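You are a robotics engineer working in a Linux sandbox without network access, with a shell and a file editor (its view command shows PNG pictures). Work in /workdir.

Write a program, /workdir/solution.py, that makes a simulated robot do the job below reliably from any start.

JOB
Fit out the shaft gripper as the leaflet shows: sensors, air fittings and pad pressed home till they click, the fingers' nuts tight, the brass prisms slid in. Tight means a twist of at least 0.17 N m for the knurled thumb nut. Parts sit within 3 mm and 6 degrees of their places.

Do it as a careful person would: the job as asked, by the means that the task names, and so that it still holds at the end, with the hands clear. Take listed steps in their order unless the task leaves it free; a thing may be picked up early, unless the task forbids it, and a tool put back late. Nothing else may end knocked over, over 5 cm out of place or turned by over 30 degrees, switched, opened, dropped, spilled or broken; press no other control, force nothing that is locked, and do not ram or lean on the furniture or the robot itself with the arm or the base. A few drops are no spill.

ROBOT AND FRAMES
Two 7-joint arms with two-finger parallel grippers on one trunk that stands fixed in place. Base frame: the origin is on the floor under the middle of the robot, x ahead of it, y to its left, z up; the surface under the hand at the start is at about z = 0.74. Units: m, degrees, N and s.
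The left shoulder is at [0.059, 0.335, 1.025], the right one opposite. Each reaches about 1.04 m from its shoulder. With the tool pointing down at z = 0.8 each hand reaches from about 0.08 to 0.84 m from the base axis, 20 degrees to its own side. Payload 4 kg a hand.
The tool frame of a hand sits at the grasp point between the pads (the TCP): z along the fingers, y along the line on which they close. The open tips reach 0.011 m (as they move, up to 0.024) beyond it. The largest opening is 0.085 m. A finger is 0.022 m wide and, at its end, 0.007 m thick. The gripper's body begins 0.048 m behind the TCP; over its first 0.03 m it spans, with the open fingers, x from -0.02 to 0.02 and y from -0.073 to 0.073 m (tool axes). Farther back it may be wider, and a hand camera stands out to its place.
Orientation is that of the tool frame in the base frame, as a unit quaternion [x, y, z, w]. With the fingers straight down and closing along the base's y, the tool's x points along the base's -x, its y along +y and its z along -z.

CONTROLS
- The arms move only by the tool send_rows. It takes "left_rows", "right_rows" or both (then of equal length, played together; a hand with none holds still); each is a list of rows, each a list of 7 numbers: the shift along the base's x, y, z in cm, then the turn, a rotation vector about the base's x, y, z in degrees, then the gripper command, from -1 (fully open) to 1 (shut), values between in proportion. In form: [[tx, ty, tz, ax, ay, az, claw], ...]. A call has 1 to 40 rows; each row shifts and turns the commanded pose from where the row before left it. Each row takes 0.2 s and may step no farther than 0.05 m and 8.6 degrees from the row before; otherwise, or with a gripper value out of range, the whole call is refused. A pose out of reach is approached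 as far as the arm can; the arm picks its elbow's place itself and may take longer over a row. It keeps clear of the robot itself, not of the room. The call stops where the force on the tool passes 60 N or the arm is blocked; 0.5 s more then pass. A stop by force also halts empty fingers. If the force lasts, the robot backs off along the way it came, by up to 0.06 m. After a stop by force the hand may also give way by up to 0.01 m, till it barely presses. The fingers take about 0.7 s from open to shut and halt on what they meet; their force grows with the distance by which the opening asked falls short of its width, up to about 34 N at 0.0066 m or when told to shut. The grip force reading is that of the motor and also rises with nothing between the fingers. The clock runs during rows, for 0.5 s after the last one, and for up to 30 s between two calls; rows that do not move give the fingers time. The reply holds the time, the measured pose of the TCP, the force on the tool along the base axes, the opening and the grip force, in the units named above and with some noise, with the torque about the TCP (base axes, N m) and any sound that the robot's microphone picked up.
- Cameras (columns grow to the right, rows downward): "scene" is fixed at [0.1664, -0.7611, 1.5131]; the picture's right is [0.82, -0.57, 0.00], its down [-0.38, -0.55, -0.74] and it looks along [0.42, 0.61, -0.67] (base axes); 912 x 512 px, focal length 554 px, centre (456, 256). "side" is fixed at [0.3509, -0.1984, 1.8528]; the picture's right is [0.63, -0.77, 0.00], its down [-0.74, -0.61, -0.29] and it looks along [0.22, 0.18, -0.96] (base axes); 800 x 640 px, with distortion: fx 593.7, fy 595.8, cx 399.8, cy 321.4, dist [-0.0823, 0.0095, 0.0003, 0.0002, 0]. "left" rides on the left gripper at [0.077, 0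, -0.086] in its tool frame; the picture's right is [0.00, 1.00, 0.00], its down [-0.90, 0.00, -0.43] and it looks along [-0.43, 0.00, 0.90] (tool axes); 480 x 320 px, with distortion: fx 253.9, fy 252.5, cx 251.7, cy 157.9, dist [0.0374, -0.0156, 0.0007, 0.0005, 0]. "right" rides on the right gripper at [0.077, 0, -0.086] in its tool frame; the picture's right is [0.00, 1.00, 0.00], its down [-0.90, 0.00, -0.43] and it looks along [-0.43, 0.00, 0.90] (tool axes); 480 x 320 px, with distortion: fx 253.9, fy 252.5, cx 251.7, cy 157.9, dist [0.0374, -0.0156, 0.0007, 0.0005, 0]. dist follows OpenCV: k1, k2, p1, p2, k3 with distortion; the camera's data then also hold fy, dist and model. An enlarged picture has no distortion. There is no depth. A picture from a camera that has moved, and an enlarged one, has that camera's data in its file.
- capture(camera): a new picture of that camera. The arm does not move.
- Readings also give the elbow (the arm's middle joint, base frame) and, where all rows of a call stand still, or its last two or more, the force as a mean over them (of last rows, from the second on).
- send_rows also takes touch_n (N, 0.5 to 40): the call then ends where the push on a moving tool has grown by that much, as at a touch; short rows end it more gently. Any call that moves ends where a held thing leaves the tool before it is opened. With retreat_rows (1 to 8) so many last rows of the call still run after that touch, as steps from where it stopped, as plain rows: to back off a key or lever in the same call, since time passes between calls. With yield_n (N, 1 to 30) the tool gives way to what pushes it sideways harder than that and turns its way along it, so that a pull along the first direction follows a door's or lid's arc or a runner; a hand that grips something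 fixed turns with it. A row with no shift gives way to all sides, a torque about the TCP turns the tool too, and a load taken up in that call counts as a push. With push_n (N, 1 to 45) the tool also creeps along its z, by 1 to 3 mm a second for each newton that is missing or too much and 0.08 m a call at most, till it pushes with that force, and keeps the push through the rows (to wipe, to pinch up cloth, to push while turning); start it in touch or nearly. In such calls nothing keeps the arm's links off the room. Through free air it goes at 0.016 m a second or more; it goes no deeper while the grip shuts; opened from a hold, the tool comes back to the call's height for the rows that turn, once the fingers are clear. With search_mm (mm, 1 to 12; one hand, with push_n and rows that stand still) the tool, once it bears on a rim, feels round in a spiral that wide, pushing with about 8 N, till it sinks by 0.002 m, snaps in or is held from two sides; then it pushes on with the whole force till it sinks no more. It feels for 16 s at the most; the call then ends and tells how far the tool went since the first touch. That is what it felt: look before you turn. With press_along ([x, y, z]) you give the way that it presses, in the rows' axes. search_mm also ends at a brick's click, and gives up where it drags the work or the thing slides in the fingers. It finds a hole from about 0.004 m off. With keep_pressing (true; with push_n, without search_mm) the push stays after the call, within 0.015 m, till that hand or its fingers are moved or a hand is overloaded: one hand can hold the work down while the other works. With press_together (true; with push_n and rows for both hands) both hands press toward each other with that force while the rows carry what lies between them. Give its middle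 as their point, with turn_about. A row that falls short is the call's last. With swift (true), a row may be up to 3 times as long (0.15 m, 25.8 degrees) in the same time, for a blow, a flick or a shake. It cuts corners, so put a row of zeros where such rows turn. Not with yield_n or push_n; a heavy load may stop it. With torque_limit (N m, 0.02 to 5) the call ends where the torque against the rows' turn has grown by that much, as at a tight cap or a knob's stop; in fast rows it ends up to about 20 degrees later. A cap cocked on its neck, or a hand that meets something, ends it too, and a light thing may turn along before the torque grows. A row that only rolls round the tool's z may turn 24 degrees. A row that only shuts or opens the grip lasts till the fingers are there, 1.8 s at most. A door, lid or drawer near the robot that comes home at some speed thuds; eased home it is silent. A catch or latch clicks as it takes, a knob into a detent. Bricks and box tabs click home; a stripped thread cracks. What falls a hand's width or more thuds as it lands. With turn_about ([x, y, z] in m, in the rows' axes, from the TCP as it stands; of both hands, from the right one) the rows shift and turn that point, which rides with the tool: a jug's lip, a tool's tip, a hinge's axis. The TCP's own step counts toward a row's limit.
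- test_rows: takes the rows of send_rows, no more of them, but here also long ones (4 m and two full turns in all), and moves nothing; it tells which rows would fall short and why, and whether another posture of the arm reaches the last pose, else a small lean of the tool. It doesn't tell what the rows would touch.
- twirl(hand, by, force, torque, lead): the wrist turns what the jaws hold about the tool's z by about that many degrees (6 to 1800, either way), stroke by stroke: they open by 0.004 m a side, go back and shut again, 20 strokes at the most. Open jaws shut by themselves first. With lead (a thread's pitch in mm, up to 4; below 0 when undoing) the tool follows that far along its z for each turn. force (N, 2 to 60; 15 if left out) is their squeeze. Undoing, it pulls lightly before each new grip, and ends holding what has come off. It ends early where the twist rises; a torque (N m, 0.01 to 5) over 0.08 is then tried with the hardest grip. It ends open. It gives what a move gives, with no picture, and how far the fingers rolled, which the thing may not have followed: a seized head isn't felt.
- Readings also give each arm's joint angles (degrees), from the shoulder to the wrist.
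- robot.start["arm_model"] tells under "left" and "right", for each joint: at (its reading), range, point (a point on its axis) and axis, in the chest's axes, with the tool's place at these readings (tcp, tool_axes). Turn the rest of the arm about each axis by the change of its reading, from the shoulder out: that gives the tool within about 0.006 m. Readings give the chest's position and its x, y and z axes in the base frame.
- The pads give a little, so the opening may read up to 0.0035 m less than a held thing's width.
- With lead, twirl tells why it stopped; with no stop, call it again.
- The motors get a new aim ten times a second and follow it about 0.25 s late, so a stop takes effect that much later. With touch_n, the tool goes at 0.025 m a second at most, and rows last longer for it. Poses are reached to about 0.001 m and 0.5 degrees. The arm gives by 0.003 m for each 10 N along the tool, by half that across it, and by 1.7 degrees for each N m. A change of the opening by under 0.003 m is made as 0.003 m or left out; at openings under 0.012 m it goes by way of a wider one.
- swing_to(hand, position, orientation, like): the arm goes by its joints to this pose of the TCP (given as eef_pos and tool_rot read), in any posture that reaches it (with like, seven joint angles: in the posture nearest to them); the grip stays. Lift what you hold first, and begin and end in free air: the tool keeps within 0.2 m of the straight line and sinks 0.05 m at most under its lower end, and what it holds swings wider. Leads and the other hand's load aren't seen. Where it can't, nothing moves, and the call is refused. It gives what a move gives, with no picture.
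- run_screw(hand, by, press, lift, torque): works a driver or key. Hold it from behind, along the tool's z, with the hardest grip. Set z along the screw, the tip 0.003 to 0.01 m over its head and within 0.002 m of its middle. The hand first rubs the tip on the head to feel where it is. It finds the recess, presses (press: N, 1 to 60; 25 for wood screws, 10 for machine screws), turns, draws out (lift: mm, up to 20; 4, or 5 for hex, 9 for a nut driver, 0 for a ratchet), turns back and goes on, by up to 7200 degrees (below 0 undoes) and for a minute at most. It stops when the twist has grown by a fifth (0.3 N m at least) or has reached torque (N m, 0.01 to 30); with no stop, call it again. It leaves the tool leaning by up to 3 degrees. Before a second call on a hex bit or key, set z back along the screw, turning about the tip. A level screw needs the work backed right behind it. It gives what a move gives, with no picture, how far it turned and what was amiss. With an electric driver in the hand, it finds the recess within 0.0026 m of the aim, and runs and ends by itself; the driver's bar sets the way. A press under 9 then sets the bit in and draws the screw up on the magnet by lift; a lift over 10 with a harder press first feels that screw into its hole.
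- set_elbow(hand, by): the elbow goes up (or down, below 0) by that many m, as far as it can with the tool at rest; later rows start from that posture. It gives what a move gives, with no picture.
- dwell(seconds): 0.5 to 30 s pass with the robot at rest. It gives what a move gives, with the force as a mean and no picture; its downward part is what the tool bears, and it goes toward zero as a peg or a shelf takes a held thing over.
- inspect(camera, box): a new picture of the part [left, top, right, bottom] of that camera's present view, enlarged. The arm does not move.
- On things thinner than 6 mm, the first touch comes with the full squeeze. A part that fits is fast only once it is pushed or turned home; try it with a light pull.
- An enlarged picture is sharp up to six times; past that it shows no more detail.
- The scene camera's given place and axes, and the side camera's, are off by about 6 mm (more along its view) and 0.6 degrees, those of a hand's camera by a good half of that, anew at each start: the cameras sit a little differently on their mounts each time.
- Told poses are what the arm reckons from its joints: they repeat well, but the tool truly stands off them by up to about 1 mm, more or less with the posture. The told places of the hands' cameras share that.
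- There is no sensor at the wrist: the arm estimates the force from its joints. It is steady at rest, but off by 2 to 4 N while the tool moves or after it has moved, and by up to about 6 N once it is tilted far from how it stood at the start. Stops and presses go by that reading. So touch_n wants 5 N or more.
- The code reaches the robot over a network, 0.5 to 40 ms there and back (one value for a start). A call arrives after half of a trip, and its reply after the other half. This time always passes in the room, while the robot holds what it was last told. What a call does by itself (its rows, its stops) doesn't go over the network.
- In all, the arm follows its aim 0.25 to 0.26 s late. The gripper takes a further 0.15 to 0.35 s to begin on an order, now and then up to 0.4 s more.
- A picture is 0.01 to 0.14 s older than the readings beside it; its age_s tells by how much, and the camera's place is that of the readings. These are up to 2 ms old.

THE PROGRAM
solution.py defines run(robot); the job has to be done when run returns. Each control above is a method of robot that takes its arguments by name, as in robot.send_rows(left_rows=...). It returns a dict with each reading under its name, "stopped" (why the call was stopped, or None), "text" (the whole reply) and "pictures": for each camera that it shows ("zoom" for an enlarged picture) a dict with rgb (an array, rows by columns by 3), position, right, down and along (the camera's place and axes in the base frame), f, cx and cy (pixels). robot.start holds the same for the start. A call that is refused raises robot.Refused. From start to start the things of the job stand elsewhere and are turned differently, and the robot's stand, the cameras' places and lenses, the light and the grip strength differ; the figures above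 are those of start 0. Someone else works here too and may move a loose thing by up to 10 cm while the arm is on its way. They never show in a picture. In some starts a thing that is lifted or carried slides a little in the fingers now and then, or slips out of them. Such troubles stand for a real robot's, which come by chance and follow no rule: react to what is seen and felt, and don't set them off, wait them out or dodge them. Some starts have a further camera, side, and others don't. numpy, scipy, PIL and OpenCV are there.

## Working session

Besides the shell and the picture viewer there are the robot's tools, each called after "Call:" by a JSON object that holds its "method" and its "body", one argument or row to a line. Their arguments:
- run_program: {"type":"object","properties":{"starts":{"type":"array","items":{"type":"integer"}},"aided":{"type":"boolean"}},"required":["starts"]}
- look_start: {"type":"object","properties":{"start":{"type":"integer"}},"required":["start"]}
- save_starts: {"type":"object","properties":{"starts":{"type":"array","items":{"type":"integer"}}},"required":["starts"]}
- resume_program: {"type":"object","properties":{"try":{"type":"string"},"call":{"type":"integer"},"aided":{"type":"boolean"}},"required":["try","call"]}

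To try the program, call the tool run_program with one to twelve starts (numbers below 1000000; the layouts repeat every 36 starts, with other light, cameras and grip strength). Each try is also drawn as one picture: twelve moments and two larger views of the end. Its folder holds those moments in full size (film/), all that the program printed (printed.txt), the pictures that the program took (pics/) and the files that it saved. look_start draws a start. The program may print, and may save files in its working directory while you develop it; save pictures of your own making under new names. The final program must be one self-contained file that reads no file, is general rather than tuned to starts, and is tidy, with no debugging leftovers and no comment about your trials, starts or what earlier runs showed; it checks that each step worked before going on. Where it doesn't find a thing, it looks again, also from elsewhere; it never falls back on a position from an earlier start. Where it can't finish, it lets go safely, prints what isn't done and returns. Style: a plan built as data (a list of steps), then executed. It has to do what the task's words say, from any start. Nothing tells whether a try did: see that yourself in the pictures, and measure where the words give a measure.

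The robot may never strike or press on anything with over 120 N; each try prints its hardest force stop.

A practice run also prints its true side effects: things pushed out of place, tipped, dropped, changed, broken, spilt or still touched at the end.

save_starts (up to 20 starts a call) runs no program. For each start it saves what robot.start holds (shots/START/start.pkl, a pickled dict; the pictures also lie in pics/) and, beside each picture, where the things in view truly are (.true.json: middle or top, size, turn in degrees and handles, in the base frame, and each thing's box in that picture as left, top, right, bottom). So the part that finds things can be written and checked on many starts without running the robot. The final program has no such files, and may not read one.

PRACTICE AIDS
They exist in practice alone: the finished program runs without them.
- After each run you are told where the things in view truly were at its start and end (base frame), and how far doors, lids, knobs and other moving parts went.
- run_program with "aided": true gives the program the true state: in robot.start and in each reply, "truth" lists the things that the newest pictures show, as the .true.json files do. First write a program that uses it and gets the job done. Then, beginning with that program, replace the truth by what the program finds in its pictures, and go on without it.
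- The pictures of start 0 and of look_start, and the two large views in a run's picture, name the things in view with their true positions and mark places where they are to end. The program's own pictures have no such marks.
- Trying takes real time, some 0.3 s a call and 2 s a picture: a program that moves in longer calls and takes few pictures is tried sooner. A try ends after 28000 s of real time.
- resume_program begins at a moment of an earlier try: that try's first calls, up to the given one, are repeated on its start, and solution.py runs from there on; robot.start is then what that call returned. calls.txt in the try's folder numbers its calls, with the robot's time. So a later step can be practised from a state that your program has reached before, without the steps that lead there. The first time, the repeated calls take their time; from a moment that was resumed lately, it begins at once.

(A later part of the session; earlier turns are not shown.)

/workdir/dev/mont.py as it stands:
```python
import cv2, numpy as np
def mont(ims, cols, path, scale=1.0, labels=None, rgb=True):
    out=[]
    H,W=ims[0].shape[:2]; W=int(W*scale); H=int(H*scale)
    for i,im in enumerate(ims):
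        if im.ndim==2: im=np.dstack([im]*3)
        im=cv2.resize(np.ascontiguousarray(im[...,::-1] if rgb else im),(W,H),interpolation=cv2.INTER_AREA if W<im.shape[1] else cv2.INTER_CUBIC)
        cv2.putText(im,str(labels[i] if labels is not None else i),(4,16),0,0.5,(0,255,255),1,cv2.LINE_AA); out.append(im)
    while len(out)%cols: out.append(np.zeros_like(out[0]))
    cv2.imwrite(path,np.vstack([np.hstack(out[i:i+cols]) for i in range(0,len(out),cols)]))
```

Call:
{"method": "run_program", "body": {
  "starts": [1,2,3,6,9,11],
  "aided": true
}}

```text
start 1: the program ran to its end; ended at 33 s after 50 calls; force stops 0; side effects: none; picture: runs/008_start1/film.png
truly, at the start (base frame, m): gripper finger middle [0.493, 0.36, 0.776], turned -77.0 degrees; prism insert middle [0.437, -0.278, 0.758], turned 20.0 degrees; gripper finger middle [0.606, 0.349, 0.776], turned -155.0 degrees; prism insert middle [0.532, -0.3, 0.758], turned -18.0 degrees; gripper finger middle [0.469, 0.181, 0.776], turned -116.0 degrees; prism insert middle [0.541, -0.064, 0.758], turned 53.0 degrees; gripper finger middle [0.701, 0.525, 0.776], turned 102.0 degrees; prism insert middle [0.615, -0.034, 0.758], turned 90.0 degrees; knurled thumb nut middle [0.742, 0.453, 0.752], turned 162.0 degrees; knurled thumb nut middle [0.557, 0.472, 0.752], turned 29.0 degrees; knurled thumb nut middle [0.678, 0.426, 0.752], turned 40.0 degrees; knurled thumb nut middle [0.576, 0.413, 0.752], turned 125.0 degrees; proximity sensor middle [0.685, -0.091, 0.775], turned -81.0 degrees; throttle valve middle [0.537, -0.151, 0.758], turned -35.0 degrees; air silencer middle [0.35, -0.001, 0.76], turned 53.0 degrees; proximity sensor middle [0.693, -0.147, 0.775], turned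 -81.0 degrees
truly, at the end (base frame, m): gripper finger middle [0.493, 0.36, 0.776], turned -77.0 degrees; prism insert middle [0.437, -0.278, 0.758], turned 20.0 degrees; gripper finger middle [0.606, 0.349, 0.776], turned -155.0 degrees; prism insert middle [0.532, -0.3, 0.758], turned -18.0 degrees; gripper finger middle [0.469, 0.181, 0.776], turned -116.0 degrees; prism insert middle [0.541, -0.064, 0.758], turned 53.0 degrees; gripper finger middle [0.701, 0.525, 0.776], turned 102.0 degrees; prism insert middle [0.615, -0.034, 0.758], turned 90.0 degrees; knurled thumb nut middle [0.742, 0.453, 0.752], turned 162.0 degrees; knurled thumb nut middle [0.557, 0.472, 0.752], turned 29.0 degrees; knurled thumb nut middle [0.678, 0.426, 0.752], turned 40.0 degrees; knurled thumb nut middle [0.576, 0.413, 0.752], turned 125.0 degrees; proximity sensor middle [0.685, -0.091, 0.775], turned -81.0 degrees; throttle valve middle [0.537, -0.151, 0.758], turned -35.0 degrees; air silencer middle [0.35, -0.001, 0.76], turned 53.0 degrees; proximity sensor middle [0.693, -0.147, 0.775], turned -81.0 degrees

start 2: the program ran to its end; ended at 26 s after 49 calls; force stops 0; side effects: none; picture: runs/008_start2/film.png
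truly, at the start (base frame, m): gripper finger middle [0.526, 0.267, 0.776], turned 91.0 degrees; prism insert middle [0.745, -0.015, 0.758], turned 64.0 degrees; gripper finger middle [0.537, 0.404, 0.776], turned -54.0 degrees; prism insert middle [0.597, -0.144, 0.758], turned -83.0 degrees; gripper finger middle [0.756, 0.445, 0.776], turned 170.0 degrees; prism insert middle [0.415, -0.177, 0.758], turned 47.0 degrees; gripper finger middle [0.674, 0.355, 0.776], turned 43.0 degrees; prism insert middle [0.606, -0.387, 0.758], turned 37.0 degrees; knurled thumb nut middle [0.59, 0.233, 0.752], turned -59.0 degrees; knurled thumb nut middle [0.631, 0.545, 0.752], turned -32.0 degrees; knurled thumb nut middle [0.482, 0.19, 0.752], turned 6.0 degrees; knurled thumb nut middle [0.819, 0.5, 0.752], turned 86.0 degrees; proximity sensor middle [0.681, -0.117, 0.775], turned -66.0 degrees; throttle valve middle [0.738, 0.141, 0.758], turned -127.0 degrees; air silencer middle [0.614, -0.304, 0.76], turned -21.0 degrees; proximity sensor middle [0.704, -0.168, 0.775], turned -66.0 degrees
truly, at the end (base frame, m): gripper finger middle [0.526, 0.267, 0.776], turned 91.0 degrees; prism insert middle [0.745, -0.015, 0.758], turned 64.0 degrees; gripper finger middle [0.537, 0.404, 0.776], turned -54.0 degrees; prism insert middle [0.597, -0.144, 0.758], turned -83.0 degrees; gripper finger middle [0.756, 0.445, 0.776], turned 170.0 degrees; prism insert middle [0.415, -0.177, 0.758], turned 47.0 degrees; gripper finger middle [0.674, 0.355, 0.776], turned 43.0 degrees; prism insert middle [0.606, -0.387, 0.758], turned 37.0 degrees; knurled thumb nut middle [0.59, 0.233, 0.752], turned -59.0 degrees; knurled thumb nut middle [0.631, 0.545, 0.752], turned -32.0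 degrees; knurled thumb nut middle [0.482, 0.19, 0.752], turned 6.0 degrees; knurled thumb nut middle [0.819, 0.5, 0.752], turned 86.0 degrees; proximity sensor middle [0.681, -0.117, 0.775], turned -66.0 degrees; throttle valve middle [0.738, 0.141, 0.758], turned -127.0 degrees; air silencer middle [0.614, -0.304, 0.76], turned -21.0 degrees; proximity sensor middle [0.704, -0.168, 0.775], turned -66.0 degrees

start 3: the program ran to its end; ended at 24 s after 49 calls; force stops 0; side effects: none; picture: runs/008_start3/film.png
truly, at the start (base frame, m): gripper finger middle [0.478, 0.214, 0.776], turned 135.0 degrees; prism insert middle [0.517, -0.057, 0.758], turned -152.0 degrees; gripper finger middle [0.855, 0.352, 0.776], turned -74.0 degrees; prism insert middle [0.535, -0.308, 0.758], turned 158.0 degrees; gripper finger middle [0.658, 0.326, 0.776], turned -95.0 degrees; prism insert middle [0.521, 0.019, 0.758], turned 144.0 degrees; gripper finger middle [0.764, 0.604, 0.776], turned -14.0 degrees; prism insert middle [0.83, -0.304, 0.758], turned -38.0 degrees; knurled thumb nut middle [0.704, 0.433, 0.752], turned 83.0 degrees; knurled thumb nut middle [0.67, 0.532, 0.752], turned -12.0 degrees; knurled thumb nut middle [0.938, 0.403, 0.752], turned 174.0 degrees; knurled thumb nut middle [0.779, 0.305, 0.752], turned -176.0 degrees; proximity sensor middle [0.733, -0.111, 0.775], turned -112.0 degrees; throttle valve middle [0.57, 0.257, 0.758], turned -21.0 degrees; air silencer middle [0.718, -0.041, 0.76], turned -65.0 degrees; proximity sensor middle [0.713, -0.163, 0.775], turned -112.0 degrees
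truly, at the end (base frame, m): gripper finger middle [0.478, 0.214, 0.776], turned 135.0 degrees; prism insert middle [0.517, -0.057, 0.758], turned -152.0 degrees; gripper finger middle [0.855, 0.352, 0.776], turned -74.0 degrees; prism insert middle [0.535, -0.308, 0.758], turned 158.0 degrees; gripper finger middle [0.658, 0.326, 0.776], turned -95.0 degrees; prism insert middle [0.521, 0.019, 0.758], turned 144.0 degrees; gripper finger middle [0.764, 0.604, 0.776], turned -14.0 degrees; prism insert middle [0.83, -0.304, 0.758], turned -38.0 degrees; knurled thumb nut middle [0.704, 0.433, 0.752], turned 83.0 degrees; knurled thumb nut middle [0.67, 0.532, 0.752], turned -12.0 degrees; knurled thumb nut middle [0.938, 0.403, 0.752], turned 174.0 degrees; knurled thumb nut middle [0.779, 0.305, 0.752], turned -176.0 degrees; proximity sensor middle [0.733, -0.111, 0.775], turned -112.0 degrees; throttle valve middle [0.57, 0.257, 0.758], turned -21.0 degrees; air silencer middle [0.718, -0.041, 0.76], turned -65.0 degrees; proximity sensor middle [0.713, -0.163, 0.775], turned -112.0 degrees

start 6: the program ran to its end; ended at 23 s after 49 calls; force stops 0; side effects: none; picture: runs/008_start6/film.png
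truly, at the start (base frame, m): gripper finger middle [0.359, -0.01, 0.776], turned 39.0 degrees; prism insert middle [0.468, -0.208, 0.758], turned 176.0 degrees; gripper finger middle [0.776, 0.269, 0.776], turned 137.0 degrees; prism insert middle [0.535, -0.333, 0.758], turned 38.0 degrees; gripper finger middle [0.517, 0.29, 0.776], turned -5.0 degrees; prism insert middle [0.462, -0.025, 0.758], turned 26.0 degrees; gripper finger middle [0.672, 0.062, 0.776], turned -6.0 degrees; prism insert middle [0.683, -0.462, 0.758], turned -54.0 degrees; knurled thumb nut middle [0.761, -0.028, 0.752], turned 154.0 degrees; knurled thumb nut middle [0.506, 0.21, 0.752], turned 1.0 degrees; knurled thumb nut middle [0.616, 0.13, 0.752], turned -146.0 degrees; knurled thumb nut middle [0.46, 0.186, 0.752], turned 130.0 degrees; proximity sensor middle [0.696, -0.342, 0.775], turned -90.0 degrees; throttle valve middle [0.586, -0.369, 0.758], turned -108.0 degrees; air silencer middle [0.447, -0.455, 0.76], turned 169.0 degrees; proximity sensor middle [0.696, -0.398, 0.775], turned -90.0 degrees
truly, at the end (base frame, m): gripper finger middle [0.359, -0.01, 0.776], turned 39.0 degrees; prism insert middle [0.468, -0.208, 0.758], turned 176.0 degrees; gripper finger middle [0.776, 0.269, 0.776], turned 137.0 degrees; prism insert middle [0.535, -0.333, 0.758], turned 38.0 degrees; gripper finger middle [0.517, 0.29, 0.776], turned -5.0 degrees; prism insert middle [0.462, -0.025, 0.758], turned 26.0 degrees; gripper finger middle [0.672, 0.062, 0.776], turned -6.0 degrees; prism insert middle [0.683, -0.462, 0.758], turned -54.0 degrees; knurled thumb nut middle [0.761, -0.028, 0.752], turned 154.0 degrees; knurled thumb nut middle [0.506, 0.21, 0.752], turned 1.0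 degrees; knurled thumb nut middle [0.616, 0.13, 0.752], turned -146.0 degrees; knurled thumb nut middle [0.46, 0.186, 0.752], turned 130.0 degrees; proximity sensor middle [0.696, -0.342, 0.775], turned -90.0 degrees; throttle valve middle [0.586, -0.369, 0.758], turned -108.0 degrees; air silencer middle [0.447, -0.455, 0.76], turned 169.0 degrees; proximity sensor middle [0.696, -0.398, 0.775], turned -90.0 degrees

start 9: the program ran to its end; ended at 22 s after 49 calls; force stops 0; side effects: none; picture: runs/008_start9/film.png
truly, at the start (base frame, m): gripper finger middle [0.707, 0.363, 0.776], turned -147.0 degrees; prism insert middle [0.725, -0.039, 0.758], turned 11.0 degrees; gripper finger middle [0.453, 0.34, 0.776], turned -133.0 degrees; prism insert middle [0.589, -0.305, 0.758], turned 146.0 degrees; gripper finger middle [0.428, 0.034, 0.776], turned 48.0 degrees; prism insert middle [0.563, -0.208, 0.758], turned -5.0 degrees; gripper finger middle [0.529, 0.233, 0.776], turned -77.0 degrees; prism insert middle [0.755, -0.345, 0.758], turned 76.0 degrees; knurled thumb nut middle [0.63, -0.194, 0.752], turned 143.0 degrees; knurled thumb nut middle [0.761, 0.191, 0.752], turned 157.0 degrees; knurled thumb nut middle [0.727, 0.112, 0.752], turned -123.0 degrees; knurled thumb nut middle [0.685, 0.172, 0.752], turned -66.0 degrees; proximity sensor middle [0.688, -0.283, 0.775], turned -89.0 degrees; throttle valve middle [0.407, -0.099, 0.758], turned -119.0 degrees; air silencer middle [0.755, -0.128, 0.76], turned -136.0 degrees; proximity sensor middle [0.688, -0.339, 0.775], turned -89.0 degrees
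truly, at the end (base frame, m): gripper finger middle [0.707, 0.363, 0.776], turned -147.0 degrees; prism insert middle [0.725, -0.039, 0.758], turned 11.0 degrees; gripper finger middle [0.453, 0.34, 0.776], turned -133.0 degrees; prism insert middle [0.589, -0.305, 0.758], turned 146.0 degrees; gripper finger middle [0.428, 0.034, 0.776], turned 48.0 degrees; prism insert middle [0.563, -0.208, 0.758], turned -5.0 degrees; gripper finger middle [0.529, 0.233, 0.776], turned -77.0 degrees; prism insert middle [0.755, -0.345, 0.758], turned 76.0 degrees; knurled thumb nut middle [0.63, -0.194, 0.752], turned 143.0 degrees; knurled thumb nut middle [0.761, 0.191, 0.752], turned 157.0 degrees; knurled thumb nut middle [0.727, 0.112, 0.752], turned -123.0 degrees; knurled thumb nut middle [0.685, 0.172, 0.752], turned -66.0 degrees; proximity sensor middle [0.688, -0.283, 0.775], turned -89.0 degrees; throttle valve middle [0.407, -0.099, 0.758], turned -119.0 degrees; air silencer middle [0.755, -0.128, 0.76], turned -136.0 degrees; proximity sensor middle [0.688, -0.339, 0.775], turned -89.0 degrees

start 11: the program ran to its end; ended at 25 s after 49 calls; force stops 0; side effects: none; picture: runs/008_start11/film.png
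truly, at the start (base frame, m): gripper finger middle [0.671, 0.305, 0.776], turned 14.0 degrees; prism insert middle [0.855, -0.153, 0.758], turned 169.0 degrees; gripper finger middle [0.765, 0.476, 0.776], turned -164.0 degrees; prism insert middle [0.474, -0.024, 0.758], turned -81.0 degrees; gripper finger middle [0.566, 0.28, 0.776], turned -121.0 degrees; prism insert middle [0.733, 0.043, 0.758], turned -9.0 degrees; gripper finger middle [0.393, 0.283, 0.776], turned -22.0 degrees; prism insert middle [0.833, -0.286, 0.758], turned -138.0 degrees; knurled thumb nut middle [0.397, 0.198, 0.752], turned -67.0 degrees; knurled thumb nut middle [0.564, 0.37, 0.752], turned 136.0 degrees; knurled thumb nut middle [0.768, 0.259, 0.752], turned 50.0 degrees; knurled thumb nut middle [0.508, 0.397, 0.752], turned 9.0 degrees; proximity sensor middle [0.703, -0.129, 0.775], turned -92.0 degrees; throttle valve middle [0.458, -0.244, 0.758], turned 112.0 degrees; air silencer middle [0.452, -0.376, 0.76], turned 139.0 degrees; proximity sensor middle [0.701, -0.185, 0.775], turned -92.0 degrees
truly, at the end (base frame, m): gripper finger middle [0.671, 0.305, 0.776], turned 14.0 degrees; prism insert middle [0.855, -0.153, 0.758], turned 169.0 degrees; gripper finger middle [0.765, 0.476, 0.776], turned -164.0 degrees; prism insert middle [0.474, -0.024, 0.758], turned -81.0 degrees; gripper finger middle [0.566, 0.28, 0.776], turned -121.0 degrees; prism insert middle [0.733, 0.043, 0.758], turned -9.0 degrees; gripper finger middle [0.393, 0.283, 0.776], turned -22.0 degrees; prism insert middle [0.833, -0.286, 0.758], turned -138.0 degrees; knurled thumb nut middle [0.397, 0.198, 0.752], turned -67.0 degrees; knurled thumb nut middle [0.564, 0.37, 0.752], turned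 136.0 degrees; knurled thumb nut middle [0.768, 0.259, 0.752], turned 50.0 degrees; knurled thumb nut middle [0.508, 0.397, 0.752], turned 9.0 degrees; proximity sensor middle [0.703, -0.129, 0.775], turned -92.0 degrees; throttle valve middle [0.458, -0.244, 0.758], turned 112.0 degrees; air silencer middle [0.452, -0.376, 0.76], turned 139.0 degrees; proximity sensor middle [0.701, -0.185, 0.775], turned -92.0 degrees
```

```bash
cd /workdir/dev; ls ../runs; head -8 ../runs/008*/printed.txt | head -9; python3 - <<'EOF'
import pickle,glob
from mont import *
ims=[]
for f,idx in zip(sorted(glob.glob('../runs/*/log.pkl'))[3:],[(0,5,10,15),(20,25,30,35),(5,30),(5,30),(5,10),(25,30)]):
    L=pickle.load(open(f,'rb')); ims+=[L[i][1]['rgb'] for i in idx]
mont(ims,4,'../v/a.png')
EOF
```

```text
003_start0
004_start0
005_start0
006_start0
007_start0
008_start1
008_start11
008_start2
008_start3
008_start6
008_start9
==> ../runs/008_start1/printed.txt <==
(0.0005916079783098965, 0.16205682887044584) 122.0 255.6 [248.7 157.6]
(0.0008602325267041873, 0.3800558118977688) 152.2 255.6 [248.7 157.6]
(0.0006633249580710571, 0.5098353795577864) 165.3 255.6 [248.7 157.6]
(0.0007348469228349254, 0.287879880645175) 156.1 255.6 [248.7 157.6]
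(0.0015748015748023544, 0.5251208174152592) 142.7 255.6 [248.7 157.6]
(0.00029999999999998545, 0.2806902870644532) 158.4 255.6 [248.7 157.6]
(0.00014142135623737242, 0.28740533585762257) 175.5 255.6 [248.7 157.6]
(0.0012369316876853235, 0.3675214762457016) 175.1 255.6 [248.7 157.6]
```

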